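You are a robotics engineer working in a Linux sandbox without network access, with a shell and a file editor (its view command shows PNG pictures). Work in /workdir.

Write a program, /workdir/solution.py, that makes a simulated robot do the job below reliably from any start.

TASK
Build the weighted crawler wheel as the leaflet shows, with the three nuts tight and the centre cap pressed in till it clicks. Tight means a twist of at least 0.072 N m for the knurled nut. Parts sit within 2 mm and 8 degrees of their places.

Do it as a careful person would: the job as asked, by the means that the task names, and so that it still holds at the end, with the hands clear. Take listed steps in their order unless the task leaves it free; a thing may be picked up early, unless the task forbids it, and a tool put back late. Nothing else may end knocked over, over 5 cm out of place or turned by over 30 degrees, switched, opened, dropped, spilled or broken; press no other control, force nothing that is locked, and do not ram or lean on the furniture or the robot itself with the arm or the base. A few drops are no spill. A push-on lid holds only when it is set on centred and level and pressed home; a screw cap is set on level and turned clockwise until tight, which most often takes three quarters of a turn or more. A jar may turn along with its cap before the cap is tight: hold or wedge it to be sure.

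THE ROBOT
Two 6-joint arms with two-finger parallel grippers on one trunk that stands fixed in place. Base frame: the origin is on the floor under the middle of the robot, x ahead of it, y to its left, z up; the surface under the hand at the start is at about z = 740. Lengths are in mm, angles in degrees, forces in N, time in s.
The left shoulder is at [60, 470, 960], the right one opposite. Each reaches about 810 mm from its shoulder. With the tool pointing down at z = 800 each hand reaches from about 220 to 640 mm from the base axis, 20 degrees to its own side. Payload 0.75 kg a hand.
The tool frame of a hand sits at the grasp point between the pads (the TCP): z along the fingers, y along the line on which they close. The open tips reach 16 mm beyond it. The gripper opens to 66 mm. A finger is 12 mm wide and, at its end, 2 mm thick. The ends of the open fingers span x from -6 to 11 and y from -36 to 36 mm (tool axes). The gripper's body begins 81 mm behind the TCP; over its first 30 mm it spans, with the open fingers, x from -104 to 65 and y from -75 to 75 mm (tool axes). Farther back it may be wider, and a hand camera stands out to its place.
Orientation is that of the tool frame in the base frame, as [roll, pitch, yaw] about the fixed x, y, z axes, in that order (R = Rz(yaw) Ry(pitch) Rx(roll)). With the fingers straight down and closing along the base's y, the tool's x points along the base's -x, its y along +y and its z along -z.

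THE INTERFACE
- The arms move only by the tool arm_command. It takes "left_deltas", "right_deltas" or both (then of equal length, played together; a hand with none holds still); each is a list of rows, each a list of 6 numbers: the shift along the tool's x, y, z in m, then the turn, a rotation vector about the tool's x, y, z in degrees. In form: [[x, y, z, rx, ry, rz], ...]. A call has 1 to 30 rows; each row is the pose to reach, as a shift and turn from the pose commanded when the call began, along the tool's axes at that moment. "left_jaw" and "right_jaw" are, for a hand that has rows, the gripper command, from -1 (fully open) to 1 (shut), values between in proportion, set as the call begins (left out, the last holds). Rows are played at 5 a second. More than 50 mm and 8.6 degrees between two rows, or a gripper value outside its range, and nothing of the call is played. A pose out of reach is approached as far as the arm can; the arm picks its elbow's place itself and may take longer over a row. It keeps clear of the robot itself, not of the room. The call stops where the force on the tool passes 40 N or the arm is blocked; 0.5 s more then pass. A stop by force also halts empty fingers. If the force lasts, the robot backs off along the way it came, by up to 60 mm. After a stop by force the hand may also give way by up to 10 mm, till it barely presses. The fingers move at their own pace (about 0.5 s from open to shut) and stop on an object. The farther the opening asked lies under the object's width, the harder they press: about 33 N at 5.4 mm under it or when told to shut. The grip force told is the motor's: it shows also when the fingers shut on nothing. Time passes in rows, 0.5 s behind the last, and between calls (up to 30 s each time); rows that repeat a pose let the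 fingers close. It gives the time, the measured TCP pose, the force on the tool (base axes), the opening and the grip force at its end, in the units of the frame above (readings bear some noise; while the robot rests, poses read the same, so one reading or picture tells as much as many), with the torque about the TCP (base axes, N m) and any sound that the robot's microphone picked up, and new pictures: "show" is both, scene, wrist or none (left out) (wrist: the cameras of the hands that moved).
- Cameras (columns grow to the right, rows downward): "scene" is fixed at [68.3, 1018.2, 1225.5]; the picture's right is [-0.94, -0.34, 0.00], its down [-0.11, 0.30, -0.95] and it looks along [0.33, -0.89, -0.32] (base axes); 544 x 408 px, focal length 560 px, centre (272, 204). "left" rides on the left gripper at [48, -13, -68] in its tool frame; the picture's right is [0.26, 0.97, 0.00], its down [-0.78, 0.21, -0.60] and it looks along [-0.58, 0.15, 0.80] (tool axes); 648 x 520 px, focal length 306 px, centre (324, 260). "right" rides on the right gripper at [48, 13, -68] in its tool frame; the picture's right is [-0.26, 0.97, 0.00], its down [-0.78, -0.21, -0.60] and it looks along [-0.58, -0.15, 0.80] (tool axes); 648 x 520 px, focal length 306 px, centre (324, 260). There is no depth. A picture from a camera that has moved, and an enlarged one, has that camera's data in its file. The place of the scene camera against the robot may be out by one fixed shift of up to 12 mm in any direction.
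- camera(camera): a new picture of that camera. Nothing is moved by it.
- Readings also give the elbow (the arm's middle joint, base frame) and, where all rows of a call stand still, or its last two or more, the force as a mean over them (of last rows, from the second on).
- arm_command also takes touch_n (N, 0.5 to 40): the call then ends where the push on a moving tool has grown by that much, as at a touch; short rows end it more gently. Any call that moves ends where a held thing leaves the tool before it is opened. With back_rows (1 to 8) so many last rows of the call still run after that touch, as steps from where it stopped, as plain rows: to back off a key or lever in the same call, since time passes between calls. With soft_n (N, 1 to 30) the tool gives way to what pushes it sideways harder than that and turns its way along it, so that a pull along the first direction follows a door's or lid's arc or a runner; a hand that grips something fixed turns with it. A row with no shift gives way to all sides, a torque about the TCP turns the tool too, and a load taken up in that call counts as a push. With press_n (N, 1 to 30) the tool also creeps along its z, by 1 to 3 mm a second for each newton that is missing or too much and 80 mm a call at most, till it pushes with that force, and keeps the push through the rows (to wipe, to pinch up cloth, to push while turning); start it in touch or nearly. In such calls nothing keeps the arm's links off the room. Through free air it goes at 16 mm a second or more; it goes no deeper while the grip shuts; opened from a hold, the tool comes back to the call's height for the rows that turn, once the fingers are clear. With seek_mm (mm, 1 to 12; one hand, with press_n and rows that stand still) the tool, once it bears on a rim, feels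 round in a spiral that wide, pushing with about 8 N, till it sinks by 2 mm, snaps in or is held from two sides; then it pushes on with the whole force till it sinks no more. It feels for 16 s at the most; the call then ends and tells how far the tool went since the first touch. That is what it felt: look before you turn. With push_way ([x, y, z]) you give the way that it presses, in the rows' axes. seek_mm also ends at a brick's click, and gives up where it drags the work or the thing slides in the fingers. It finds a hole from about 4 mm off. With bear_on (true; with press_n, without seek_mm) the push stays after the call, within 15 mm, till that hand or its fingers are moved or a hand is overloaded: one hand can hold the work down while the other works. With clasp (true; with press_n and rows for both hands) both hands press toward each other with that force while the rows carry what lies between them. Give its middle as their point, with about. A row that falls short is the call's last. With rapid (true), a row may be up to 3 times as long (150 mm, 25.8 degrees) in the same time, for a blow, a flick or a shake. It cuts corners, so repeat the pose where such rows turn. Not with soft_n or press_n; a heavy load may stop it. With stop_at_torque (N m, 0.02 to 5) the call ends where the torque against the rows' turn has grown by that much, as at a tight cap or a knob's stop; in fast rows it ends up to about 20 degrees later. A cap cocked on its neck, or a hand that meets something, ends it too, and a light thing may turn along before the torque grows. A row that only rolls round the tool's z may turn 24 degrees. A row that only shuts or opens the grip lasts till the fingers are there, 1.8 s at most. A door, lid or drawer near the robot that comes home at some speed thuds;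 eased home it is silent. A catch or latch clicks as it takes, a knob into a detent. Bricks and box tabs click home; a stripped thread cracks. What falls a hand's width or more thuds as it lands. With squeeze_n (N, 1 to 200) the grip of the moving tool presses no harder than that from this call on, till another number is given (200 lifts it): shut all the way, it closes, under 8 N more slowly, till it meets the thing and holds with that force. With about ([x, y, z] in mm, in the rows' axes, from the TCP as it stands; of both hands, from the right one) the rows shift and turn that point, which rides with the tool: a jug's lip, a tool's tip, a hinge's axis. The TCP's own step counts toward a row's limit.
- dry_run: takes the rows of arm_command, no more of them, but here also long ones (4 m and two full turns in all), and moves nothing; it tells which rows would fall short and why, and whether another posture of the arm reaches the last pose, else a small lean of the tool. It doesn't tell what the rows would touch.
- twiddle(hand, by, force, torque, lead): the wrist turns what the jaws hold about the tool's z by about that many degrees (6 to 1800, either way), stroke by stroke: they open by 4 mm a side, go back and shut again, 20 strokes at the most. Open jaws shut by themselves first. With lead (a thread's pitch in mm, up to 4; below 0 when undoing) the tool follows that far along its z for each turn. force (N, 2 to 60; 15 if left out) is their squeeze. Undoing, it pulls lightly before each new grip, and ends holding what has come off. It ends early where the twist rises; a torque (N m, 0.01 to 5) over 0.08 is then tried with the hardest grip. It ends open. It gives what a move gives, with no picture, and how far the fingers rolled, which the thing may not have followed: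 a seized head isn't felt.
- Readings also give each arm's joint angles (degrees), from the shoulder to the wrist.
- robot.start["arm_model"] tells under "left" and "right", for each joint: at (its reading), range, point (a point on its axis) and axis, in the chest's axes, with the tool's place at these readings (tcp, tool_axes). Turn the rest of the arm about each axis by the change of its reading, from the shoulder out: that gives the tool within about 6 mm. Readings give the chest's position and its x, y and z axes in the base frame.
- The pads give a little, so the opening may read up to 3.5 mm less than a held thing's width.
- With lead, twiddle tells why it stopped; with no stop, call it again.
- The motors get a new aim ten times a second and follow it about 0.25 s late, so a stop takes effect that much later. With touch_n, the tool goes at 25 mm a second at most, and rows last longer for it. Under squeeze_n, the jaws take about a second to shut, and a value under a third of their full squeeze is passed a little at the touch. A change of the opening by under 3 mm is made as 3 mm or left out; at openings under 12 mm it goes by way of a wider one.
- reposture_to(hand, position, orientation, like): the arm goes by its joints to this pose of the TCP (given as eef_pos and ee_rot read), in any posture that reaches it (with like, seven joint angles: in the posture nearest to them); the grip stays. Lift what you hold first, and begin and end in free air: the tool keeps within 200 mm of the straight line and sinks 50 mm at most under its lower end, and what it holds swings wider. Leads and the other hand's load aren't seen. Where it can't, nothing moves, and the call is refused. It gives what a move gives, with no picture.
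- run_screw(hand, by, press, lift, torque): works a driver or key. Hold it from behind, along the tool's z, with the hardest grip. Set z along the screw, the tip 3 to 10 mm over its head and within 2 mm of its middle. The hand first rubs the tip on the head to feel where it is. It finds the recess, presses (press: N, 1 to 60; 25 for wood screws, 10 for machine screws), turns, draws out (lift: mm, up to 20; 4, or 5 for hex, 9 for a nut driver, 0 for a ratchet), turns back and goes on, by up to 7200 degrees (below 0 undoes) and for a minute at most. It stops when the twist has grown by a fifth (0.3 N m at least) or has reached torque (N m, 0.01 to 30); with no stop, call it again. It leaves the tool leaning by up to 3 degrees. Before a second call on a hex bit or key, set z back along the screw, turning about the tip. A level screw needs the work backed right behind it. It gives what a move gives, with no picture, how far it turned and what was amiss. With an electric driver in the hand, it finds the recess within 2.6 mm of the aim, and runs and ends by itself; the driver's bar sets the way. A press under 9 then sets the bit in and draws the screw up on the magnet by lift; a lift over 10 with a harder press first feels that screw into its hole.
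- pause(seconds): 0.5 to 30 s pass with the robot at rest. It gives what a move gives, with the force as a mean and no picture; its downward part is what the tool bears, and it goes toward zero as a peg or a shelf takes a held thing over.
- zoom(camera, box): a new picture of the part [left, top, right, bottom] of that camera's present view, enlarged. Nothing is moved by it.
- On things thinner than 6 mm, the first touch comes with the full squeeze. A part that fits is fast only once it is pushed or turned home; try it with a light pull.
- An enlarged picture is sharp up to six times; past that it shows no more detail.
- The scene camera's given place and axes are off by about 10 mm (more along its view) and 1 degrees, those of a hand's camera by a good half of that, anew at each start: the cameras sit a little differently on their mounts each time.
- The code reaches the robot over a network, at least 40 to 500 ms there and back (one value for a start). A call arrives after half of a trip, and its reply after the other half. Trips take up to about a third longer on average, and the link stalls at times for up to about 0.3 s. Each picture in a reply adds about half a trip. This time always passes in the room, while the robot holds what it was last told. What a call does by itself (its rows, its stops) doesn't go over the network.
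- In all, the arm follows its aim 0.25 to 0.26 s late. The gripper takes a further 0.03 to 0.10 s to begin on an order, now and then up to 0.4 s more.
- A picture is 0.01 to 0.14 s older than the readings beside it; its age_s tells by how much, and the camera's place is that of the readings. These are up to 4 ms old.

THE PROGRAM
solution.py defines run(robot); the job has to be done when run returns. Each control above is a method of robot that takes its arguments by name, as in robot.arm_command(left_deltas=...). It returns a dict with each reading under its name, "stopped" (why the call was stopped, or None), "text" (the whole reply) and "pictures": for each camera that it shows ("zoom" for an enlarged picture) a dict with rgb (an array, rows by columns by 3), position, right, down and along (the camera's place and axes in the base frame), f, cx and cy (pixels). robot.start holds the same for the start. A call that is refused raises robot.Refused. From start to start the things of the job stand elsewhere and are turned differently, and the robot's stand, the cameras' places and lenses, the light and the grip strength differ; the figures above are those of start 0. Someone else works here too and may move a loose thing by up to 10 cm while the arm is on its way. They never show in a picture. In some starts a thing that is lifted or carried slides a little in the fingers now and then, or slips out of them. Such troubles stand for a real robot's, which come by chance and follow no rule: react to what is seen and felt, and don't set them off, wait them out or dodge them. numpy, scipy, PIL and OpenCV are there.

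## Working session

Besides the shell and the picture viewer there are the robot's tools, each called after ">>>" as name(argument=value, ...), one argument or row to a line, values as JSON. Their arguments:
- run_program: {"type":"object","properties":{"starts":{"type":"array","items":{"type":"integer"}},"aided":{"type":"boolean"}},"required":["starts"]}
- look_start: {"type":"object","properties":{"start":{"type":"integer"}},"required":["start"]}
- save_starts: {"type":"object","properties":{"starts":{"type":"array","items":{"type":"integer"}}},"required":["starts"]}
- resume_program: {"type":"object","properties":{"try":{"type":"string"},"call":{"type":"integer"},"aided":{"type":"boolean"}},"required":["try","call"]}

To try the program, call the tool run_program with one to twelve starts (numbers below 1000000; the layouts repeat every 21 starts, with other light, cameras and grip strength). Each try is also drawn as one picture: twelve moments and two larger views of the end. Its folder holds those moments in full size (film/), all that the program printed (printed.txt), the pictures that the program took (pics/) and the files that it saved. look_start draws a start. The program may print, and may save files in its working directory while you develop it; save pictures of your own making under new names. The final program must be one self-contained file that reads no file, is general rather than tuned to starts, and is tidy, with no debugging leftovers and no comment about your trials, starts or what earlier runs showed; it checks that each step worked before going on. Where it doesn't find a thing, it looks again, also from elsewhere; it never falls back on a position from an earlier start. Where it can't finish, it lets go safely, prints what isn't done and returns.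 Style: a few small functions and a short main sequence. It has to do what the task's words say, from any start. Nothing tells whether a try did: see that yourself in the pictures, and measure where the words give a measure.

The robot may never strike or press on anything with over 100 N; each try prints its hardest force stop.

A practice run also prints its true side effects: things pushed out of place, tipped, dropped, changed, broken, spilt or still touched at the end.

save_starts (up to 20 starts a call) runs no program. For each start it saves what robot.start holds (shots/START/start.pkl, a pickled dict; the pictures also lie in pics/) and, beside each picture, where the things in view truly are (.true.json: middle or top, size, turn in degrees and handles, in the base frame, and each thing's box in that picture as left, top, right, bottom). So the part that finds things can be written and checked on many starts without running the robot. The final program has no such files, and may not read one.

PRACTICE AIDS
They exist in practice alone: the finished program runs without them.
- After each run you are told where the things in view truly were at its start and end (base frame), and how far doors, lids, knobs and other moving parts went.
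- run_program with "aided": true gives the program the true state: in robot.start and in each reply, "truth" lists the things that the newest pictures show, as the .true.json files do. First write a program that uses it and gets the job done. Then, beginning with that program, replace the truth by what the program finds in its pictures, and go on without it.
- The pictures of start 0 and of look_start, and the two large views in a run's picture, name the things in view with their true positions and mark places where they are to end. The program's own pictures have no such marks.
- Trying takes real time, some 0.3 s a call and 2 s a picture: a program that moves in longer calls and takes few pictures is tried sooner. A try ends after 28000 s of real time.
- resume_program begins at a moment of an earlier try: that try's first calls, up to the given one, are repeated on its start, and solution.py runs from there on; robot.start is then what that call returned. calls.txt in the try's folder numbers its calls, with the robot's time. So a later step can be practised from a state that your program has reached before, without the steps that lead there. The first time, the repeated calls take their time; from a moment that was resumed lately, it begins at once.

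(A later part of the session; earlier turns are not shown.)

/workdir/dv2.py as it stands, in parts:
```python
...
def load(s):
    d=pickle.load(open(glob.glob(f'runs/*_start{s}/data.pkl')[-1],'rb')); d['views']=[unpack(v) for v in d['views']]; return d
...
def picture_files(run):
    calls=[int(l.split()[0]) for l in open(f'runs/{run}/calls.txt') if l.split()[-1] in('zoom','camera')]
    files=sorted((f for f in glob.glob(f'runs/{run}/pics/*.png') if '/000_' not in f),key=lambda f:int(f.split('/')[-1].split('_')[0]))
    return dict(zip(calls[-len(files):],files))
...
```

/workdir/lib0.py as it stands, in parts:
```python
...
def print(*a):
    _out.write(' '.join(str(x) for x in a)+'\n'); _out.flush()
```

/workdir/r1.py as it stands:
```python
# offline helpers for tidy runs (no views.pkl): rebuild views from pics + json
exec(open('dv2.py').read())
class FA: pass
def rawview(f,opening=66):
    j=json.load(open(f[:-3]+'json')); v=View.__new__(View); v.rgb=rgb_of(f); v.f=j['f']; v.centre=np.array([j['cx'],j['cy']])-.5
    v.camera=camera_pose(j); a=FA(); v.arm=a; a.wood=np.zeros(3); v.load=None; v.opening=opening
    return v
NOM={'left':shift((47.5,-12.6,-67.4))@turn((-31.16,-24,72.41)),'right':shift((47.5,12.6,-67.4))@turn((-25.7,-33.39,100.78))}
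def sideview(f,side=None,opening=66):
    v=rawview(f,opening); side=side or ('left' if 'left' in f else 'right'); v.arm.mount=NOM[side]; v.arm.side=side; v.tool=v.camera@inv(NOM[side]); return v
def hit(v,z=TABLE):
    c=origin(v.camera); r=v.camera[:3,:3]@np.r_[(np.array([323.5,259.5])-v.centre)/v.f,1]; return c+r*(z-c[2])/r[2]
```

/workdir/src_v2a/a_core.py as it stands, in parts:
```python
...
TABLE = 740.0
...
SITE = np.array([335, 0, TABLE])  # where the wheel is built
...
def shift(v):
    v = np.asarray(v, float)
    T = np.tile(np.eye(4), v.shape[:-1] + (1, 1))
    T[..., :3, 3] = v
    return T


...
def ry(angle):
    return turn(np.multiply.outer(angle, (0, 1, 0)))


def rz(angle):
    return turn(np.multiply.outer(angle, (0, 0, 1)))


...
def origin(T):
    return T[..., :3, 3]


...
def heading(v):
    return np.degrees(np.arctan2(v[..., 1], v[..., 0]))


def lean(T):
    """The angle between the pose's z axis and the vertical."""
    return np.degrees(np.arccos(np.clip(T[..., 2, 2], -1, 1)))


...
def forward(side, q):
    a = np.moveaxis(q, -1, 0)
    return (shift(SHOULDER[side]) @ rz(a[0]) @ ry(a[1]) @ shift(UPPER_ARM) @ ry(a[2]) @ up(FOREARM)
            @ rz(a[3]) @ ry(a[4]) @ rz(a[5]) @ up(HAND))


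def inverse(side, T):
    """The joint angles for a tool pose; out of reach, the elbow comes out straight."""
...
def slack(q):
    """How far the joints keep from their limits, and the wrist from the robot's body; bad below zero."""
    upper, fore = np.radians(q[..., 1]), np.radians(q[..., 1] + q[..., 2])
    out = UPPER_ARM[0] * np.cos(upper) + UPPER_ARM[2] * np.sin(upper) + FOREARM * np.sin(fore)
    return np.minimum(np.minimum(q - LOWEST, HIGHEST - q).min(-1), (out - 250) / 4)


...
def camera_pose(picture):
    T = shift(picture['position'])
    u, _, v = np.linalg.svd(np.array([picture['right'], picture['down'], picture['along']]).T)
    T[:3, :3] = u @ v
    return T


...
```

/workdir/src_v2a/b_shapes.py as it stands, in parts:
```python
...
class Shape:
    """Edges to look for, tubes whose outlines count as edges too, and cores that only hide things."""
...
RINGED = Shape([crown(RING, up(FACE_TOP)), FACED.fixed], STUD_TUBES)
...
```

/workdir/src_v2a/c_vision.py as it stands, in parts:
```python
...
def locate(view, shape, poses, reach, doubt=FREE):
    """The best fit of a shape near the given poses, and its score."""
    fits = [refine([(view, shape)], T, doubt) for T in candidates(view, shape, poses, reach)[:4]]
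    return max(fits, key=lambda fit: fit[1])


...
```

>>> run_program(
  starts=[1030,1033,1034,1036,1038,1040,1042,1043,1045,1046,1047,1048],
  aided=false,
)

```text
start 1030: the program ran to its end; ended at 2391 s after 951 calls; force stops 0; side effects: none; picture: runs/039_start1030/film.png
truly, at the start (base frame, mm): wheel barrel middle [532.0, -50.0, 765.0], turned -105.0 degrees; brass slug middle [498.0, 179.0, 762.0], turned -90.0 degrees; brass slug middle [459.0, -155.0, 755.0], turned -13.0 degrees; brass slug middle [413.0, 127.0, 762.0], turned 22.0 degrees; brass slug middle [470.0, -28.0, 755.0], turned -154.0 degrees; brass slug middle [324.0, 135.0, 755.0], turned 110.0 degrees; brass slug middle [499.0, 14.0, 755.0], turned 35.0 degrees; hex hub middle [418.0, 227.0, 760.0], turned -18.0 degrees; spoked face middle [476.0, 331.0, 747.0], turned -124.0 degrees; crawler tyre middle [577.0, -229.0, 768.0], turned 8.0 degrees; bead ring middle [460.0, -246.0, 757.0], turned -90.0 degrees; knurled nut middle [660.0, -120.0, 745.0], turned -72.0 degrees; knurled nut middle [380.0, -328.0, 745.0], turned -103.0 degrees; centre cap middle [401.0, -160.0, 748.0], turned -113.0 degrees; wheel weight board middle [528.0, 169.0, 747.0], turned -90.0 degrees; wheel tyre board middle [528.0, -301.0, 747.0], turned -90.0 degrees
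truly, at the end (base frame, mm): wheel barrel middle [324.0, 68.0, 765.0], turned -178.0 degrees; brass slug middle [341.0, 69.0, 759.0], turned 35.0 degrees; brass slug middle [315.0, 53.0, 759.0], turned -105.0 degrees; brass slug middle [306.0, 67.0, 759.0], turned 170.0 degrees; brass slug middle [332.0, 83.0, 759.0], turned 133.0 degrees; brass slug middle [315.0, 83.0, 759.0], turned 1.0 degrees; brass slug middle [333.0, 53.0, 759.0], turned -146.0 degrees; hex hub middle [324.0, 69.0, 757.0], turned -178.0 degrees; spoked face middle [324.0, 69.0, 773.0], turned 62.0 degrees; crawler tyre middle [324.0, 69.0, 762.0], turned -125.0 degrees; bead ring middle [324.0, 69.0, 783.0], turned -178.0 degrees; knurled nut middle [343.0, 81.0, 791.0], turned 102.0 degrees; knurled nut middle [303.0, 79.0, 791.0], turned -9.0 degrees; knurled nut middle [325.0, 45.0, 791.0], turned -78.0 degrees; centre cap middle [452.0, -106.0, 751.0], turned -18.0 degrees; wheel tyre board middle [528.0, -301.0, 747.0], turned -90.0 degrees
A nut is tight: it resists 0.102 N m.
A nut is tight: it resists 0.120 N m.
A nut is tight: it resists 0.120 N m.
Could not press the centre cap in: the wheel is out of reach.
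Could not press the centre cap in: the wheel is out of reach.
Could not press the centre cap in: the wheel is out of reach.
Could not press the centre cap in: the wheel is out of reach.
Could not press the centre cap in: the wheel is out of reach.
Could not press the centre cap in: the wheel is out of reach.
Could not press the centre cap in: the wheel is out of reach.
Could not press the centre cap in: the wheel is out of reach.
Could not press the centre cap in: the wheel is out of reach.
Could not press the centre cap in: the wheel is out of reach.
Not done: press the centre cap in

start 1033: the program ran to its end; ended at 1726 s after 751 calls; force stops 0; side effects: none; picture: runs/039_start1033/film.png
truly, at the start (base frame, mm): wheel barrel middle [537.0, -3.0, 765.0], turned -89.0 degrees; brass slug middle [499.0, 248.0, 762.0], turned -90.0 degrees; brass slug middle [416.0, 82.0, 755.0], turned -69.0 degrees; brass slug middle [526.0, 307.0, 762.0], turned -135.0 degrees; brass slug middle [513.0, 183.0, 762.0], turned 122.0 degrees; brass slug middle [371.0, -103.0, 755.0], turned -151.0 degrees; brass slug middle [389.0, 221.0, 745.0], turned -89.0 degrees; hex hub middle [580.0, 166.0, 760.0], turned -43.0 degrees; spoked face middle [614.0, 237.0, 754.0], turned -136.0 degrees; crawler tyre middle [580.0, -241.0, 768.0], turned -88.0 degrees; bead ring middle [465.0, -215.0, 757.0], turned -88.0 degrees; knurled nut middle [648.0, -82.0, 745.0], turned -133.0 degrees; knurled nut middle [726.0, -288.0, 745.0], turned 100.0 degrees; knurled nut middle [451.0, -368.0, 752.0], turned 77.0 degrees; centre cap middle [498.0, -118.0, 748.0], turned -24.0 degrees; wheel weight board middle [529.0, 238.0, 747.0], turned -90.0 degrees
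truly, at the end (base frame, mm): wheel barrel middle [331.0, 10.0, 765.0], turned -171.0 degrees; brass slug middle [324.0, -6.0, 759.0], turned -98.0 degrees; brass slug middle [342.0, -4.0, 759.0], turned -150.0 degrees; brass slug middle [313.0, 7.0, 759.0], turned 169.0 degrees; brass slug middle [337.0, 26.0, 759.0], turned 126.0 degrees; brass slug middle [348.0, 13.0, 759.0], turned -107.0 degrees; brass slug middle [320.0, 23.0, 759.0], turned 160.0 degrees; hex hub middle [331.0, 10.0, 757.0], turned -111.0 degrees; spoked face middle [331.0, 9.0, 773.0], turned -52.0 degrees; crawler tyre middle [331.0, 9.0, 762.0], turned -96.0 degrees; bead ring middle [331.0, 9.0, 783.0], turned -52.0 degrees; knurled nut middle [349.0, 24.0, 791.0], turned 50.0 degrees; knurled nut middle [334.0, -13.0, 791.0], turned -74.0 degrees; knurled nut middle [309.0, 18.0, 791.0], turned -68.0 degrees; centre cap middle [331.0, 9.0, 785.0], turned 64.0 degrees; wheel tyre board middle [535.0, -268.0, 747.0], turned -88.0 degrees
A nut is tight: it resists 0.120 N m.
A nut is tight: it resists 0.120 N m.
A nut is tight: it resists 0.120 N m.
The wheel is built.

start 1034: the program ran to its end; ended at 2185 s after 912 calls; force stops 0; side effects: none; picture: runs/039_start1034/film.png
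truly, at the start (base frame, mm): wheel barrel middle [524.0, -23.0, 765.0], turned -103.0 degrees; brass slug middle [499.0, 232.0, 762.0], turned -88.0 degrees; brass slug middle [624.0, 112.0, 762.0], turned 79.0 degrees; brass slug middle [595.0, 174.0, 762.0], turned 79.0 degrees; brass slug middle [598.0, 138.0, 762.0], turned -52.0 degrees; brass slug middle [582.0, 215.0, 762.0], turned 132.0 degrees; brass slug middle [335.0, 83.0, 755.0], turned -79.0 degrees; hex hub middle [644.0, 218.0, 760.0], turned -72.0 degrees; spoked face middle [387.0, 19.0, 747.0], turned -104.0 degrees; crawler tyre middle [574.0, -226.0, 768.0], turned -90.0 degrees; bead ring middle [460.0, -196.0, 757.0], turned -90.0 degrees; knurled nut middle [488.0, -247.0, 752.0], turned 88.0 degrees; knurled nut middle [507.0, -312.0, 752.0], turned -70.0 degrees; knurled nut middle [398.0, -353.0, 746.0], turned -89.0 degrees; centre cap middle [551.0, -378.0, 748.0], turned -94.0 degrees; wheel tyre board middle [528.0, -251.0, 747.0], turned -90.0 degrees
truly, at the end (base frame, mm): wheel barrel middle [343.0, -9.0, 765.0], turned 169.0 degrees; brass slug middle [361.0, -12.0, 759.0], turned -55.0 degrees; brass slug middle [326.0, -6.0, 759.0], turned 140.0 degrees; brass slug middle [349.0, -25.0, 759.0], turned 110.0 degrees; brass slug middle [338.0, 8.0, 759.0], turned -45.0 degrees; brass slug middle [332.0, -22.0, 759.0], turned -147.0 degrees; brass slug middle [355.0, 4.0, 759.0], turned 42.0 degrees; spoked face middle [343.0, -9.0, 773.0], turned -70.0 degrees; crawler tyre middle [343.0, -9.0, 762.0], turned 50.0 degrees; bead ring middle [344.0, -9.0, 783.0], turned 50.0 degrees; knurled nut middle [326.0, 6.0, 791.0], turned -173.0 degrees; knurled nut middle [365.0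, -2.0, 791.0], turned 112.0 degrees; knurled nut middle [339.0, -32.0, 791.0], turned 55.0 degrees; centre cap middle [343.0, -9.0, 785.0], turned -83.0 degrees; wheel tyre board middle [528.0, -251.0, 747.0], turned -90.0 degrees; wheel weight board middle [529.0, 223.0, 747.0], turned -88.0 degrees
Could not set the barrel up: the spoked face is not in the fingers.
A nut is tight: it resists 0.120 N m.
Could not fit a nut and tighten it: the knurled nut is not in the fingers.
A nut is tight: it resists 0.120 N m.
A nut is tight: it resists 0.120 N m.
The wheel is built.

start 1036: the program ran to its end; ended at 2130 s after 811 calls; force stops 0; side effects: none; picture: runs/039_start1036/film.png
truly, at the start (base frame, mm): wheel barrel middle [558.0, -36.0, 765.0], turned -77.0 degrees; brass slug middle [498.0, 229.0, 762.0], turned -90.0 degrees; brass slug middle [643.0, 105.0, 762.0], turned 5.0 degrees; brass slug middle [487.0, 71.0, 755.0], turned -129.0 degrees; brass slug middle [434.0, 108.0, 762.0], turned 44.0 degrees; brass slug middle [456.0, 34.0, 755.0], turned -35.0 degrees; brass slug middle [475.0, 259.0, 762.0], turned 78.0 degrees; hex hub middle [619.0, -57.0, 753.0], turned 180.0 degrees; spoked face middle [358.0, 134.0, 747.0], turned 146.0 degrees; crawler tyre middle [554.0, -199.0, 768.0], turned -90.0 degrees; bead ring middle [440.0, -169.0, 757.0], turned -90.0 degrees; knurled nut middle [457.0, -437.0, 752.0], turned -147.0 degrees; knurled nut middle [462.0, -283.0, 752.0], turned 71.0 degrees; knurled nut middle [415.0, -307.0, 752.0], turned 1.0 degrees; centre cap middle [479.0, -79.0, 748.0], turned -28.0 degrees; wheel tyre board middle [508.0, -224.0, 747.0], turned -90.0 degrees
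truly, at the end (base frame, mm): wheel barrel middle [333.0, 0.0, 765.0], turned -51.0 degrees; brass slug middle [350.0, 3.0, 759.0], turned -142.0 degrees; brass slug middle [326.0, -16.0, 759.0], turned 13.0 degrees; brass slug middle [316.0, -3.0, 759.0], turned -30.0 degrees; brass slug middle [322.0, 14.0, 759.0], turned -52.0 degrees; brass slug middle [339.0, 16.0, 759.0], turned 153.0 degrees; brass slug middle [344.0, -13.0, 759.0], turned -21.0 degrees; spoked face middle [333.0, 0.0, 773.0], turned 69.0 degrees; crawler tyre middle [333.0, 0.0, 762.0], turned -95.0 degrees; bead ring middle [333.0, -1.0, 783.0], turned -171.0 degrees; knurled nut middle [337.0, -23.0, 791.0], turned 73.0 degrees; knurled nut middle [311.0, 8.0, 791.0], turned 145.0 degrees; knurled nut middle [351.0, 14.0, 791.0], turned 54.0 degrees; centre cap middle [333.0, 0.0, 785.0], turned 124.0 degrees; orange phase lead middle [546.0, -460.0, 750.0]; second lead board middle [570.0, -454.0, 743.0], turned -74.0 degrees
A nut is tight: it resists 0.108 N m.
A nut is tight: it resists 0.102 N m.
Could not fit a nut and tighten it: the knurled nut is not where it was.
A nut is tight: it resists 0.114 N m.
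The wheel is built.

start 1038: the program ran to its end; ended at 2062 s after 783 calls; force stops 0; side effects: none; picture: runs/039_start1038/film.png
truly, at the start (base frame, mm): wheel barrel middle [532.0, -68.0, 765.0], turned -89.0 degrees; brass slug middle [504.0, 158.0, 762.0], turned -88.0 degrees; brass slug middle [648.0, -139.0, 755.0], turned 141.0 degrees; brass slug middle [609.0, 79.0, 762.0], turned 155.0 degrees; brass slug middle [386.0, -52.0, 755.0], turned -137.0 degrees; brass slug middle [463.0, -124.0, 755.0], turned -37.0 degrees; brass slug middle [504.0, -133.0, 755.0], turned 117.0 degrees; hex hub middle [527.0, 261.0, 760.0], turned 173.0 degrees; spoked face middle [586.0, 19.0, 751.0], turned 120.0 degrees; crawler tyre middle [566.0, -295.0, 768.0], turned -92.0 degrees; bead ring middle [453.0, -261.0, 757.0], turned -92.0 degrees; knurled nut middle [494.0, -481.0, 752.0], turned -84.0 degrees; knurled nut middle [501.0, -211.0, 752.0], turned -65.0 degrees; knurled nut middle [394.0, -88.0, 745.0], turned -108.0 degrees; centre cap middle [606.0, -160.0, 748.0], turned -168.0 degrees; wheel tyre board middle [519.0, -319.0, 747.0], turned -92.0 degrees
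truly, at the end (base frame, mm): wheel barrel middle [303.0, 24.0, 765.0], turned 38.0 degrees; brass slug middle [300.0, 41.0, 759.0], turned -56.0 degrees; brass slug middle [305.0, 6.0, 759.0], turned 142.0 degrees; brass slug middle [286.0, 30.0, 759.0], turned -105.0 degrees; brass slug middle [289.0, 13.0, 759.0], turned -74.0 degrees; brass slug middle [316.0, 35.0, 759.0], turned 59.0 degrees; brass slug middle [319.0, 17.0, 759.0], turned 141.0 degrees; hex hub middle [302.0, 23.0, 757.0], turned -142.0 degrees; spoked face middle [302.0, 23.0, 773.0], turned 38.0 degrees; crawler tyre middle [302.0, 23.0, 762.0], turned -7.0 degrees; bead ring middle [302.0, 23.0, 783.0], turned 37.0 degrees; knurled nut middle [494.0, -481.0, 752.0], turned -84.0 degrees; knurled nut middle [501.0, -211.0, 752.0], turned -65.0 degrees; knurled nut middle [289.0, 42.0, 791.0], turned 67.0 degrees; centre cap middle [606.0, -160.0, 748.0], turned -168.0 degrees; wheel tyre board middle [519.0, -319.0, 747.0], turned -92.0 degrees
Could not fit a nut and tighten it: the left arm was stopped (stopped in row 27 (left hand): the held thing left the tool; the commanded pose is now the measured one).
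Could not fit a nut and tighten it: the left arm was stopped (stopped in row 24 (left hand): the held thing left the tool; the commanded pose is now the measured one).
Could not fit a nut and tighten it: the left arm was stopped (stopped in row 25 (left hand): the held thing left the tool; the commanded pose is now the measured one).
Could not fit a nut and tighten it: the left arm was stopped (stopped in row 24 (left hand): the held thing left the tool; the commanded pose is now the measured one).
Could not fit a nut and tighten it: the left arm was stopped (stopped in row 27 (left hand): the held thing left the tool; the commanded pose is now the measured one).
Could not fit a nut and tighten it: the left arm was stopped (stopped in row 25 (left hand): the held thing left the tool; the commanded pose is now the measured one).
Could not fit a nut and tighten it: the left arm was stopped (stopped in row 29 (left hand): the held thing left the tool; the commanded pose is now the measured one).
Could not fit a nut and tighten it: the left arm was stopped (stopped in row 19 (left hand): the held thing left the tool; the commanded pose is now the measured one).
Could not fit a nut and tighten it: the left arm was stopped (stopped in row 20 (left hand): the held thing left the tool; the commanded pose is now the measured one).
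Could not fit a nut and tighten it: the left arm was stopped (stopped in row 26 (left hand): the held thing left the tool; the commanded pose is now the measured one).
Not done: fit a nut and tighten it; fit a nut and tighten it; fit a nut and tighten it; press the centre cap in

start 1040: the program ran to its end; ended at 1773 s after 754 calls; force stops 0; side effects: none; picture: runs/039_start1040/film.png
truly, at the start (base frame, mm): wheel barrel middle [562.0, -7.0, 765.0], turned -69.0 degrees; brass slug middle [498.0, 229.0, 762.0], turned -90.0 degrees; brass slug middle [601.0, 266.0, 762.0], turned -52.0 degrees; brass slug middle [408.0, -96.0, 755.0], turned 123.0 degrees; brass slug middle [453.0, -85.0, 755.0], turned -67.0 degrees; brass slug middle [421.0, 146.0, 762.0], turned 150.0 degrees; brass slug middle [577.0, 235.0, 762.0], turned -101.0 degrees; hex hub middle [466.0, 68.0, 753.0], turned 3.0 degrees; spoked face middle [582.0, 158.0, 754.0], turned -111.0 degrees; crawler tyre middle [595.0, -142.0, 768.0], turned -8.0 degrees; bead ring middle [460.0, -196.0, 757.0], turned -90.0 degrees; knurled nut middle [268.0, -271.0, 745.0], turned 16.0 degrees; knurled nut middle [366.0, -86.0, 745.0], turned -124.0 degrees; knurled nut middle [588.0, -290.0, 752.0], turned 107.0 degrees; centre cap middle [641.0, -290.0, 755.0], turned 56.0 degrees; wheel weight board middle [528.0, 219.0, 747.0], turned -90.0 degrees
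truly, at the end (base frame, mm): wheel barrel middle [352.0, 14.0, 765.0], turned -163.0 degrees; brass slug middle [348.0, -3.0, 759.0], turned -87.0 degrees; brass slug middle [356.0, 32.0, 759.0], turned -32.0 degrees; brass slug middle [368.0, 20.0, 759.0], turned 167.0 degrees; brass slug middle [339.0, 26.0, 759.0], turned -82.0 degrees; brass slug middle [364.0, 2.0, 759.0], turned 76.0 degrees; brass slug middle [335.0, 9.0, 759.0], turned -143.0 degrees; hex hub middle [352.0, 14.0, 757.0], turned 17.0 degrees; spoked face middle [352.0, 14.0, 773.0], turned -42.0 degrees; crawler tyre middle [352.0, 14.0, 762.0], turned -80.0 degrees; bead ring middle [352.0, 14.0, 783.0], turned -163.0 degrees; knurled nut middle [359.0, -8.0, 791.0], turned -48.0 degrees; knurled nut middle [367.0, 31.0, 791.0], turned -31.0 degrees; knurled nut middle [329.0, 19.0, 791.0], turned 176.0 degrees; centre cap middle [352.0, 14.0, 785.0], turned 36.0 degrees; wheel tyre board middle [528.0, -251.0, 747.0], turned -90.0 degrees
A nut is tight: it resists 0.114 N m.
A nut is tight: it resists 0.120 N m.
A nut is tight: it resists 0.096 N m.
The wheel is built.

start 1042: the program ran to its end; ended at 1975 s after 870 calls; force stops 0; side effects: none; picture: runs/039_start1042/film.png
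truly, at the start (base frame, mm): wheel barrel middle [543.0, -44.0, 765.0], turned -77.0 degrees; brass slug middle [508.0, 219.0, 762.0], turned -91.0 degrees; brass slug middle [530.0, 26.0, 755.0], turned -67.0 degrees; brass slug middle [365.0, 50.0, 755.0], turned -43.0 degrees; brass slug middle [475.0, 39.0, 755.0], turned 38.0 degrees; brass slug middle [584.0, 283.0, 762.0], turned -179.0 degrees; brass slug middle [398.0, 189.0, 745.0], turned 88.0 degrees; hex hub middle [402.0, 306.0, 746.0], turned 85.0 degrees; spoked face middle [615.0, 129.0, 754.0], turned 158.0 degrees; crawler tyre middle [664.0, -351.0, 767.0], turned -87.0 degrees; bead ring middle [460.0, -196.0, 757.0], turned -90.0 degrees; knurled nut middle [395.0, -221.0, 746.0], turned -90.0 degrees; knurled nut middle [496.0, -298.0, 752.0], turned 173.0 degrees; knurled nut middle [566.0, -351.0, 752.0], turned 153.0 degrees; centre cap middle [618.0, -110.0, 748.0], turned -136.0 degrees; wheel tyre board middle [528.0, -251.0, 747.0], turned -90.0 degrees
truly, at the end (base frame, mm): wheel barrel middle [317.0, 3.0, 765.0], turned -36.0 degrees; brass slug middle [333.0, 10.0, 759.0], turned -127.0 degrees; brass slug middle [319.0, 21.0, 759.0], turned -26.0 degrees; brass slug middle [315.0, -14.0, 759.0], turned -4.0 degrees; brass slug middle [301.0, -4.0, 759.0], turned 13.0 degrees; brass slug middle [331.0, -7.0, 759.0], turned 87.0 degrees; brass slug middle [303.0, 13.0, 759.0], turned 70.0 degrees; spoked face middle [318.0, 2.0, 773.0], turned 84.0 degrees; crawler tyre middle [318.0, 2.0, 762.0], turned -88.0 degrees; bead ring middle [318.0, 2.0, 783.0], turned -157.0 degrees; knurled nut middle [327.0, -18.0, 791.0], turned -82.0 degrees; knurled nut middle [295.0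, 5.0, 791.0], turned -26.0 degrees; knurled nut middle [331.0, 21.0, 791.0], turned -22.0 degrees; centre cap middle [318.0, 2.0, 785.0], turned 46.0 degrees; wheel tyre board middle [528.0, -251.0, 747.0], turned -90.0 degrees; blue phase lead middle [604.0, 417.0, 750.0]
Could not fit a tyre: the right arm was stopped (stopped in row 7 (right hand): the held thing left the tool; the commanded pose is now the measured one).
Could not fit a tyre: the tyre is not where it was.
Could not fit a bead ring: the bead ring does not sit well in the fingers.
Could not fit a nut and tighten it: the knurled nut is not where it was.
A nut is tight: it resists 0.120 N m.
A nut is tight: it resists 0.120 N m.
Could not fit a nut and tighten it: the knurled nut is not where it was.
A nut is tight: it resists 0.120 N m.
The wheel is built.

start 1043: the program ran to its end; ended at 1815 s after 782 calls; force stops 0; side effects: none; picture: runs/039_start1043/film.png
truly, at the start (base frame, mm): wheel barrel middle [538.0, 12.0, 765.0], turned -89.0 degrees; brass slug middle [504.0, 228.0, 762.0], turned -92.0 degrees; brass slug middle [455.0, 37.0, 755.0], turned -113.0 degrees; brass slug middle [355.0, 46.0, 755.0], turned 42.0 degrees; brass slug middle [423.0, 238.0, 762.0], turned -13.0 degrees; brass slug middle [488.0, 72.0, 755.0], turned 107.0 degrees; brass slug middle [440.0, 305.0, 762.0], turned -4.0 degrees; hex hub middle [274.0, 236.0, 753.0], turned -18.0 degrees; spoked face middle [619.0, 85.0, 752.0], turned -79.0 degrees; crawler tyre middle [574.0, -211.0, 768.0], turned -93.0 degrees; bead ring middle [461.0, -175.0, 757.0], turned -93.0 degrees; knurled nut middle [506.0, -79.0, 745.0], turned -155.0 degrees; knurled nut middle [741.0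, -358.0, 745.0], turned -96.0 degrees; knurled nut middle [279.0, -234.0, 745.0], turned -33.0 degrees; centre cap middle [525.0, -363.0, 748.0], turned 111.0 degrees; wheel weight board middle [534.0, 217.0, 747.0], turned -92.0 degrees
truly, at the end (base frame, mm): wheel barrel middle [326.0, 11.0, 765.0], turned 180.0 degrees; brass slug middle [318.0, -4.0, 759.0], turned -109.0 degrees; brass slug middle [335.0, -4.0, 759.0], turned -40.0 degrees; brass slug middle [318.0, 26.0, 759.0], turned -47.0 degrees; brass slug middle [335.0, 26.0, 759.0], turned -13.0 degrees; brass slug middle [344.0, 11.0, 759.0], turned -151.0 degrees; brass slug middle [309.0, 11.0, 759.0], turned -61.0 degrees; spoked face middle [326.0, 11.0, 773.0], turned 180.0 degrees; crawler tyre middle [327.0, 11.0, 762.0], turned -107.0 degrees; bead ring middle [327.0, 11.0, 783.0], turned -60.0 degrees; knurled nut middle [346.0, 23.0, 791.0], turned -49.0 degrees; knurled nut middle [326.0, -12.0, 791.0], turned 60.0 degrees; knurled nut middle [306.0, 23.0, 791.0], turned 27.0 degrees; centre cap middle [326.0, 11.0, 785.0], turned 63.0 degrees; wheel tyre board middle [526.0, -234.0, 747.0], turned -93.0 degrees; wheel weight board middle [534.0, 217.0, 747.0], turned -92.0 degrees
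A nut is tight: it resists 0.114 N m.
A nut is tight: it resists 0.120 N m.
A nut is tight: it resists 0.108 N m.
The wheel is built.

start 1045: the program ran to its end; ended at 2036 s after 834 calls; force stops 0; side effects: none; picture: runs/039_start1045/film.png
truly, at the start (base frame, mm): wheel barrel middle [545.0, -2.0, 765.0], turned -80.0 degrees; brass slug middle [498.0, 229.0, 762.0], turned -90.0 degrees; brass slug middle [486.0, 257.0, 762.0], turned -60.0 degrees; brass slug middle [482.0, 62.0, 755.0], turned -156.0 degrees; brass slug middle [358.0, 254.0, 755.0], turned -61.0 degrees; brass slug middle [434.0, -72.0, 755.0], turned 102.0 degrees; brass slug middle [530.0, 300.0, 762.0], turned -87.0 degrees; hex hub middle [470.0, -27.0, 753.0], turned 148.0 degrees; spoked face middle [392.0, 185.0, 751.0], turned 100.0 degrees; crawler tyre middle [585.0, -156.0, 768.0], turned -106.0 degrees; bead ring middle [457.0, -195.0, 757.0], turned -92.0 degrees; knurled nut middle [707.0, -244.0, 745.0], turned -171.0 degrees; knurled nut middle [445.0, -321.0, 752.0], turned 33.0 degrees; knurled nut middle [476.0, -141.0, 752.0], turned 36.0 degrees; centre cap middle [668.0, -291.0, 748.0], turned -119.0 degrees; wheel tyre board middle [523.0, -253.0, 747.0], turned -92.0 degrees
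truly, at the end (base frame, mm): wheel barrel middle [329.0, 18.0, 765.0], turned -40.0 degrees; brass slug middle [345.0, 24.0, 759.0], turned -132.0 degrees; brass slug middle [342.0, 7.0, 759.0], turned -147.0 degrees; brass slug middle [332.0, 35.0, 759.0], turned -119.0 degrees; brass slug middle [315.0, 29.0, 759.0], turned -161.0 degrees; brass slug middle [312.0, 12.0, 759.0], turned 163.0 degrees; brass slug middle [326.0, 0.0, 759.0], turned -99.0 degrees; hex hub middle [329.0, 18.0, 757.0], turned 140.0 degrees; spoked face middle [328.0, 18.0, 773.0], turned 80.0 degrees; crawler tyre middle [328.0, 18.0, 762.0], turned -128.0 degrees; bead ring middle [329.0, 18.0, 783.0], turned -159.0 degrees; knurled nut middle [337.0, -4.0, 791.0], turned 175.0 degrees; knurled nut middle [343.0, 35.0, 791.0], turned 171.0 degrees; knurled nut middle [306.0, 22.0, 791.0], turned 110.0 degrees; centre cap middle [328.0, 18.0, 785.0], turned -10.0 degrees; wheel tyre board middle [524.0, -253.0, 747.0], turned -93.0 degrees
A nut is tight: it resists 0.108 N m.
A nut is tight: it resists 0.096 N m.
A nut is tight: it resists 0.108 N m.
The wheel is built.

start 1046: the program ran to its end; ended at 1925 s after 781 calls; force stops 0; side effects: none; picture: runs/039_start1046/film.png
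truly, at the start (base frame, mm): wheel barrel middle [565.0, 8.0, 765.0], turned -73.0 degrees; brass slug middle [500.0, 239.0, 762.0], turned -90.0 degrees; brass slug middle [283.0, 169.0, 755.0], turned -20.0 degrees; brass slug middle [475.0, 117.0, 762.0], turned -164.0 degrees; brass slug middle [606.0, 302.0, 762.0], turned 90.0 degrees; brass slug middle [437.0, 46.0, 755.0], turned -57.0 degrees; brass slug middle [468.0, 368.0, 745.0], turned 180.0 degrees; hex hub middle [390.0, 355.0, 753.0], turned 10.0 degrees; spoked face middle [608.0, 184.0, 754.0], turned -77.0 degrees; crawler tyre middle [574.0, -226.0, 768.0], turned -90.0 degrees; bead ring middle [460.0, -196.0, 757.0], turned -90.0 degrees; knurled nut middle [370.0, 23.0, 745.0], turned 42.0 degrees; knurled nut middle [603.0, -382.0, 745.0], turned -39.0 degrees; knurled nut middle [653.0, -129.0, 746.0], turned 139.0 degrees; centre cap middle [573.0, -98.0, 748.0], turned 100.0 degrees; wheel weight board middle [530.0, 228.0, 747.0], turned -90.0 degrees
truly, at the end (base frame, mm): wheel barrel middle [318.0, 13.0, 765.0], turned -174.0 degrees; brass slug middle [301.0, 11.0, 759.0], turned -144.0 degrees; brass slug middle [328.0, -1.0, 759.0], turned -117.0 degrees; brass slug middle [336.0, 15.0, 759.0], turned 157.0 degrees; brass slug middle [311.0, -3.0, 759.0], turned 66.0 degrees; brass slug middle [325.0, 29.0, 759.0], turned -40.0 degrees; brass slug middle [308.0, 28.0, 759.0], turned -10.0 degrees; hex hub middle [318.0, 13.0, 757.0], turned -54.0 degrees; spoked face middle [318.0, 13.0, 773.0], turned 66.0 degrees; crawler tyre middle [318.0, 13.0, 762.0], turned -99.0 degrees; bead ring middle [319.0, 13.0, 783.0], turned -54.0 degrees; knurled nut middle [321.0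, -10.0, 791.0], turned 102.0 degrees; knurled nut middle [337.0, 27.0, 791.0], turned -168.0 degrees; knurled nut middle [297.0, 22.0, 791.0], turned 108.0 degrees; centre cap middle [318.0, 13.0, 785.0], turned 112.0 degrees; wheel tyre board middle [528.0, -248.0, 747.0], turned -90.0 degrees
A nut is tight: it resists 0.120 N m.
A nut is tight: it resists 0.120 N m.
A nut is tight: it resists 0.114 N m.
The wheel is built.

start 1047: the program ran to its end; ended at 1991 s after 769 calls; force stops 0; side effects: none; picture: runs/039_start1047/film.png
truly, at the start (base frame, mm): wheel barrel middle [541.0, -7.0, 765.0], turned -85.0 degrees; brass slug middle [498.0, 229.0, 762.0], turned -90.0 degrees; brass slug middle [603.0, 66.0, 755.0], turned 124.0 degrees; brass slug middle [474.0, 11.0, 755.0], turned 111.0 degrees; brass slug middle [588.0, 192.0, 762.0], turned -48.0 degrees; brass slug middle [460.0, 65.0, 755.0], turned 113.0 degrees; brass slug middle [368.0, 364.0, 755.0], turned -94.0 degrees; hex hub middle [304.0, 114.0, 753.0], turned -162.0 degrees; spoked face middle [398.0, 88.0, 751.0], turned -84.0 degrees; crawler tyre middle [576.0, -231.0, 768.0], turned -91.0 degrees; bead ring middle [463.0, -198.0, 757.0], turned -91.0 degrees; knurled nut middle [558.0, -76.0, 745.0], turned 125.0 degrees; knurled nut middle [391.0, -64.0, 745.0], turned -1.0 degrees; knurled nut middle [439.0, -269.0, 752.0], turned -128.0 degrees; centre cap middle [497.0, -102.0, 748.0], turned 7.0 degrees; wheel tyre board middle [529.0, -255.0, 747.0], turned -91.0 degrees
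truly, at the end (base frame, mm): wheel barrel middle [341.0, 12.0, 765.0], turned -56.0 degrees; brass slug middle [358.0, 14.0, 759.0], turned -143.0 degrees; brass slug middle [323.0, 11.0, 759.0], turned 81.0 degrees; brass slug middle [348.0, 28.0, 759.0], turned 138.0 degrees; brass slug middle [351.0, -2.0, 759.0], turned -148.0 degrees; brass slug middle [331.0, 27.0, 759.0], turned 31.0 degrees; brass slug middle [333.0, -4.0, 759.0], turned -113.0 degrees; hex hub middle [341.0, 12.0, 757.0], turned -175.0 degrees; spoked face middle [340.0, 12.0, 773.0], turned -55.0 degrees; crawler tyre middle [341.0, 13.0, 762.0], turned -100.0 degrees; bead ring middle [341.0, 13.0, 783.0], turned -55.0 degrees; knurled nut middle [320.0, 22.0, 791.0], turned -150.0 degrees; knurled nut middle [360.0, 25.0, 791.0], turned 25.0 degrees; knurled nut middle [343.0, -11.0, 791.0], turned 104.0 degrees; centre cap middle [340.0, 12.0, 785.0], turned -88.0 degrees; wheel tyre board middle [529.0, -255.0, 747.0], turned -91.0 degrees
A nut is tight: it resists 0.114 N m.
A nut is tight: it resists 0.120 N m.
Could not fit a nut and tighten it: the knurled nut is not where it was.
A nut is tight: it resists 0.120 N m.
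The wheel is built.

start 1048: the program ran to its end; ended at 1899 s after 793 calls; force stops 0; side effects: none; picture: runs/039_start1048/film.png
truly, at the start (base frame, mm): wheel barrel middle [529.0, -10.0, 765.0], turned -68.0 degrees; brass slug middle [498.0, 229.0, 762.0], turned -90.0 degrees; brass slug middle [594.0, 277.0, 762.0], turned 24.0 degrees; brass slug middle [519.0, 283.0, 762.0], turned -75.0 degrees; brass slug middle [586.0, 107.0, 762.0], turned 70.0 degrees; brass slug middle [471.0, 330.0, 762.0], turned -106.0 degrees; brass slug middle [590.0, 75.0, 755.0], turned -160.0 degrees; hex hub middle [583.0, 203.0, 760.0], turned 18.0 degrees; spoked face middle [445.0, 236.0, 754.0], turned 96.0 degrees; crawler tyre middle [564.0, -223.0, 768.0], turned -101.0 degrees; bead ring middle [458.0, -171.0, 757.0], turned -101.0 degrees; knurled nut middle [446.0, -304.0, 752.0], turned -150.0 degrees; knurled nut middle [476.0, -328.0, 752.0], turned -37.0 degrees; knurled nut middle [402.0, -122.0, 746.0], turned 82.0 degrees; centre cap middle [556.0, -392.0, 748.0], turned 48.0 degrees; wheel tyre board middle [514.0, -238.0, 747.0], turned -101.0 degrees
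truly, at the end (base frame, mm): wheel barrel middle [345.0, -14.0, 765.0], turned -172.0 degrees; brass slug middle [339.0, -30.0, 759.0], turned -95.0 degrees; brass slug middle [334.0, 0.0, 759.0], turned -105.0 degrees; brass slug middle [356.0, -27.0, 759.0], turned -170.0 degrees; brass slug middle [352.0, 3.0, 759.0], turned 82.0 degrees; brass slug middle [363.0, -11.0, 759.0], turned -159.0 degrees; brass slug middle [328.0, -16.0, 759.0], turned 169.0 degrees; hex hub middle [346.0, -14.0, 757.0], turned -171.0 degrees; spoked face middle [345.0, -14.0, 773.0], turned 68.0 degrees; crawler tyre middle [345.0, -14.0, 762.0], turned -107.0 degrees; bead ring middle [346.0, -14.0, 783.0], turned -172.0 degrees; knurled nut middle [363.0, 1.0, 791.0], turned -22.0 degrees; knurled nut middle [324.0, -5.0, 791.0], turned 80.0 degrees; knurled nut middle [349.0, -36.0, 791.0], turned -113.0 degrees; centre cap middle [345.0, -14.0, 785.0], turned -81.0 degrees; wheel tyre board middle [514.0, -238.0, 747.0], turned -101.0 degrees
A nut is tight: it resists 0.120 N m.
A nut is tight: it resists 0.120 N m.
A nut is tight: it resists 0.120 N m.
The wheel is built.
```

```bash
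cd /workdir; cmp solution.py final_v2.py && echo same; ls runs/039_start1038 | head; head -3 runs/039_start1038/calls.txt; awk '$1>=395 && $1<=560' runs/039_start1038/calls.txt | cut -c1-110 | awk '{printf "%s | ", $0} NR%4==0{print ""}' | cut -c1-260
```

```text
same
calls.txt
film
film.png
pics
printed.txt
solution.py
1 2.2 s reposture_to
2 4.0 s arm_command
3 4.4 s zoom
395 867.7 s arm_command | 396 870.2 s arm_command | 397 873.4 s arm_command | 398 873.8 s zoom | 
399 876.3 s arm_command | 400 879.5 s arm_command | 401 887.1 s arm_command | 402 889.6 s arm_command | 
403 892.6 s arm_command | 404 893.1 s zoom | 405 895.5 s arm_command | 406 898.8 s arm_command | 
407 907.1 s arm_command | 408 909.6 s arm_command | 409 912.7 s arm_command | 410 913.0 s zoom | 
411 915.5 s arm_command | 412 918.7 s arm_command | 413 925.4 s arm_command | 414 927.8 s arm_command | 
415 930.8 s arm_command | 416 931.3 s zoom | 417 933.8 s arm_command | 418 937.0 s arm_command | 
419 943.6 s arm_command | 420 946.1 s arm_command | 421 949.1 s arm_command | 422 949.5 s zoom | 
423 952.0 s arm_command | 424 954.2 s arm_command | 425 957.4 s arm_command | 426 965.7 s arm_command | 
427 968.1 s arm_command | 428 971.1 s arm_command | 429 971.4 s zoom | 430 974.0 s arm_command | 
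431 976.2 s arm_command | 432 979.5 s arm_command | 433 986.3 s arm_command | 434 988.7 s arm_command | 
435 991.8 s arm_command | 436 997.7 s arm_command | 437 1003.8 s arm_command | 438 1007.4 s arm_command | 
439 1013.5 s arm_command | 440 1017.0 s arm_command | 441 1017.3 s zoom | 442 1020.0 s arm_command | 
443 1022.6 s arm_command | 444 1025.4 s arm_command | 445 1025.8 s zoom | 446 1028.3 s arm_command | 
447 1031.5 s arm_command | 448 1038.4 s arm_command | 449 1040.8 s arm_command | 450 1042.5 s arm_command | 
451 1042.9 s zoom | 452 1045.3 s arm_command | 453 1047.6 s arm_command | 454 1050.8 s arm_command | 
455 1058.4 s arm_command | 456 1060.9 s arm_command | 457 1062.7 s arm_command | 458 1063.0 s zoom | 
459 1065.6 s arm_command | 460 1068.8 s arm_command | 461 1078.9 s arm_command | 462 1081.5 s arm_command | 
463 1083.1 s arm_command | 464 1083.4 s zoom | 465 1085.9 s arm_command | 466 1088.1 s arm_command | 
467 1091.4 s arm_command | 468 1100.7 s arm_command | 469 1103.1 s arm_command | 470 1107.0 s arm_command | 
471 1109.8 s arm_command | 472 1110.9 s reposture_to | 473 1116.9 s arm_command | 474 1117.9 s reposture_to | 
475 1123.3 s arm_command | 476 1123.6 s zoom | 477 1125.8 s arm_command | 478 1126.2 s zoom | 
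479 1133.8 s arm_command | 480 1140.0 s arm_command | 481 1143.6 s arm_command | 482 1149.7 s arm_command | 
483 1153.3 s arm_command | 484 1153.7 s zoom | 485 1156.4 s arm_command | 486 1159.1 s arm_command | 
487 1161.9 s arm_command | 488 1162.3 s zoom | 489 1164.8 s arm_command | 490 1168.5 s arm_command | 
491 1174.8 s arm_command | 492 1177.2 s arm_command | 493 1178.6 s arm_command | 494 1180.9 s arm_command | 
495 1183.5 s arm_command | 496 1186.4 s arm_command | 497 1186.8 s zoom | 498 1189.4 s arm_command | 
499 1192.7 s arm_command | 500 1200.3 s arm_command | 501 1202.7 s arm_command | 502 1204.2 s arm_command | 
503 1206.4 s arm_command | 504 1209.0 s arm_command | 505 1209.3 s zoom | 506 1211.8 s arm_command | 
507 1214.1 s arm_command | 508 1217.3 s arm_command | 509 1226.0 s arm_command | 510 1228.5 s arm_command | 
511 1232.3 s arm_command | 512 1235.2 s arm_command | 513 1236.2 s reposture_to | 514 1242.3 s arm_command | 
515 1243.4 s reposture_to | 516 1247.0 s arm_command | 517 1247.3 s zoom | 518 1249.6 s arm_command | 
519 1249.9 s zoom | 520 1255.8 s arm_command | 521 1261.7 s arm_command | 522 1265.3 s arm_command | 
523 1271.4 s arm_command | 524 1274.9 s arm_command | 525 1275.2 s zoom | 526 1278.0 s arm_command | 
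527 1280.6 s arm_command | 528 1280.9 s zoom | 529 1283.4 s arm_command | 530 1286.7 s arm_command | 
531 1293.6 s arm_command | 532 1296.0 s arm_command | 533 1297.4 s arm_command | 534 1299.7 s arm_command | 
535 1302.4 s arm_command | 536 1305.2 s arm_command | 537 1305.5 s zoom | 538 1308.1 s arm_command | 
539 1311.3 s arm_command | 540 1320.3 s arm_command | 541 1322.7 s arm_command | 542 1326.3 s arm_command | 
543 1329.2 s arm_command | 544 1330.3 s reposture_to | 545 1335.9 s arm_command | 546 1336.9 s reposture_to | 
547 1342.5 s arm_command | 548 1342.8 s zoom | 549 1345.1 s arm_command | 550 1345.5 s zoom | 
551 1350.7 s arm_command | 552 1356.4 s arm_command | 553 1360.1 s arm_command | 554 1366.1 s arm_command | 
555 1369.7 s arm_command | 556 1370.1 s zoom | 557 1372.8 s arm_command | 558 1375.4 s arm_command | 
559 1378.2 s arm_command | 560 1378.6 s zoom | 
```

View /workdir/runs/039_start1038/film.png

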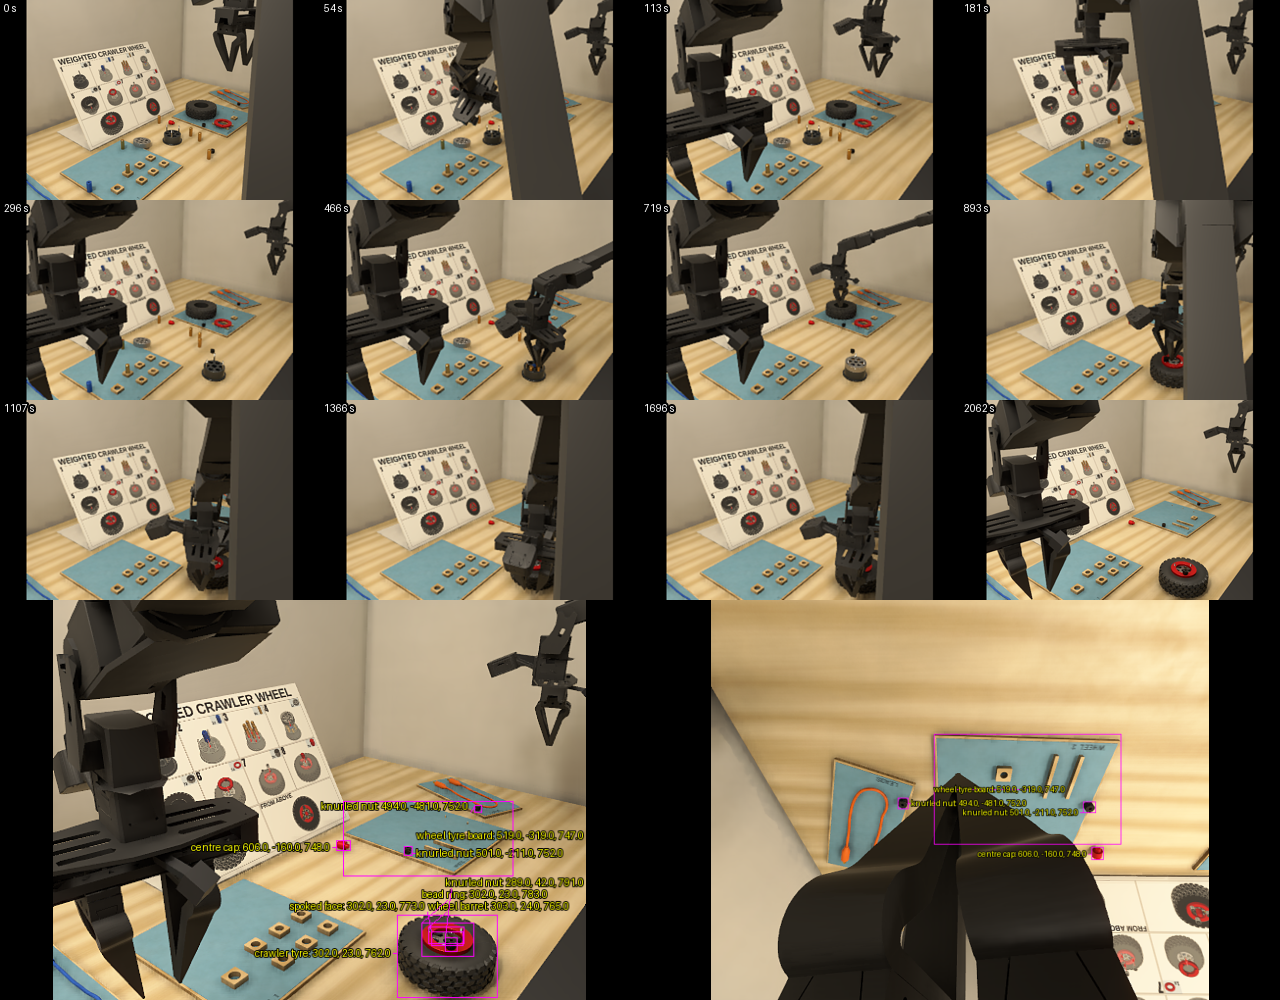

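```bash
cd /workdir; cat > w1.py <<'EOF'
exec(open('r1.py').read())
import sys
run,a,b=sys.argv[1],int(sys.argv[2]),int(sys.argv[3])
F=picture_files(run); T={int(l.split()[0]):float(l.split()[1]) for l in open(f'runs/{run}/calls.txt')}
G=Shape([RINGED.fixed],RINGED.tubes)
prev=shift((335,0,TABLE))@rz(67); ims=[]
for n,f in F.items():
    if not a<=n<=b or 'zoom' not in f: continue
    j=json.load(open(f[:-3]+'json')); cam=camera_pose(j)
    best=None
    for side in('left','right'):
        q=inverse(side,cam@inv(NOM[side])); 
        if best is None or slack(q)>best[0]: best=slack(q),side,q
    sides=[(s,inverse(s,cam@inv(NOM[s]))) for s in ('left','right')]
    side,q=min(sides,key=lambda x:lean(forward(x[0],x[1])@ry(180)))
    v=sideview(f,side,24); h=hit(v,TABLE+36)
    if norm(h[:2]-SITE[:2])>130: continue
    P,s=locate(v,G,shift((*h[:2],TABLE))@rz(np.arange(0,120,8)),16,np.array([20,20,8,4,4,30.]))
    if s>.4: print(n,'%.0fs'%T[n],side,'roll %4.0f'%q[5],'s %.2f'%s,origin(P)[:2].round(0),'yaw %.0f'%(heading(P[:,0])%120))
EOF
python w1.py 039_start1038 360 783 > w1a.txt & python w1.py 039_start1030 360 800 > w1b.txt; wait; paste w1a.txt w1b.txt | column -t -s$'\t' | cut -c1-150 | head -90
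```

```text
bash: column: command not found
```

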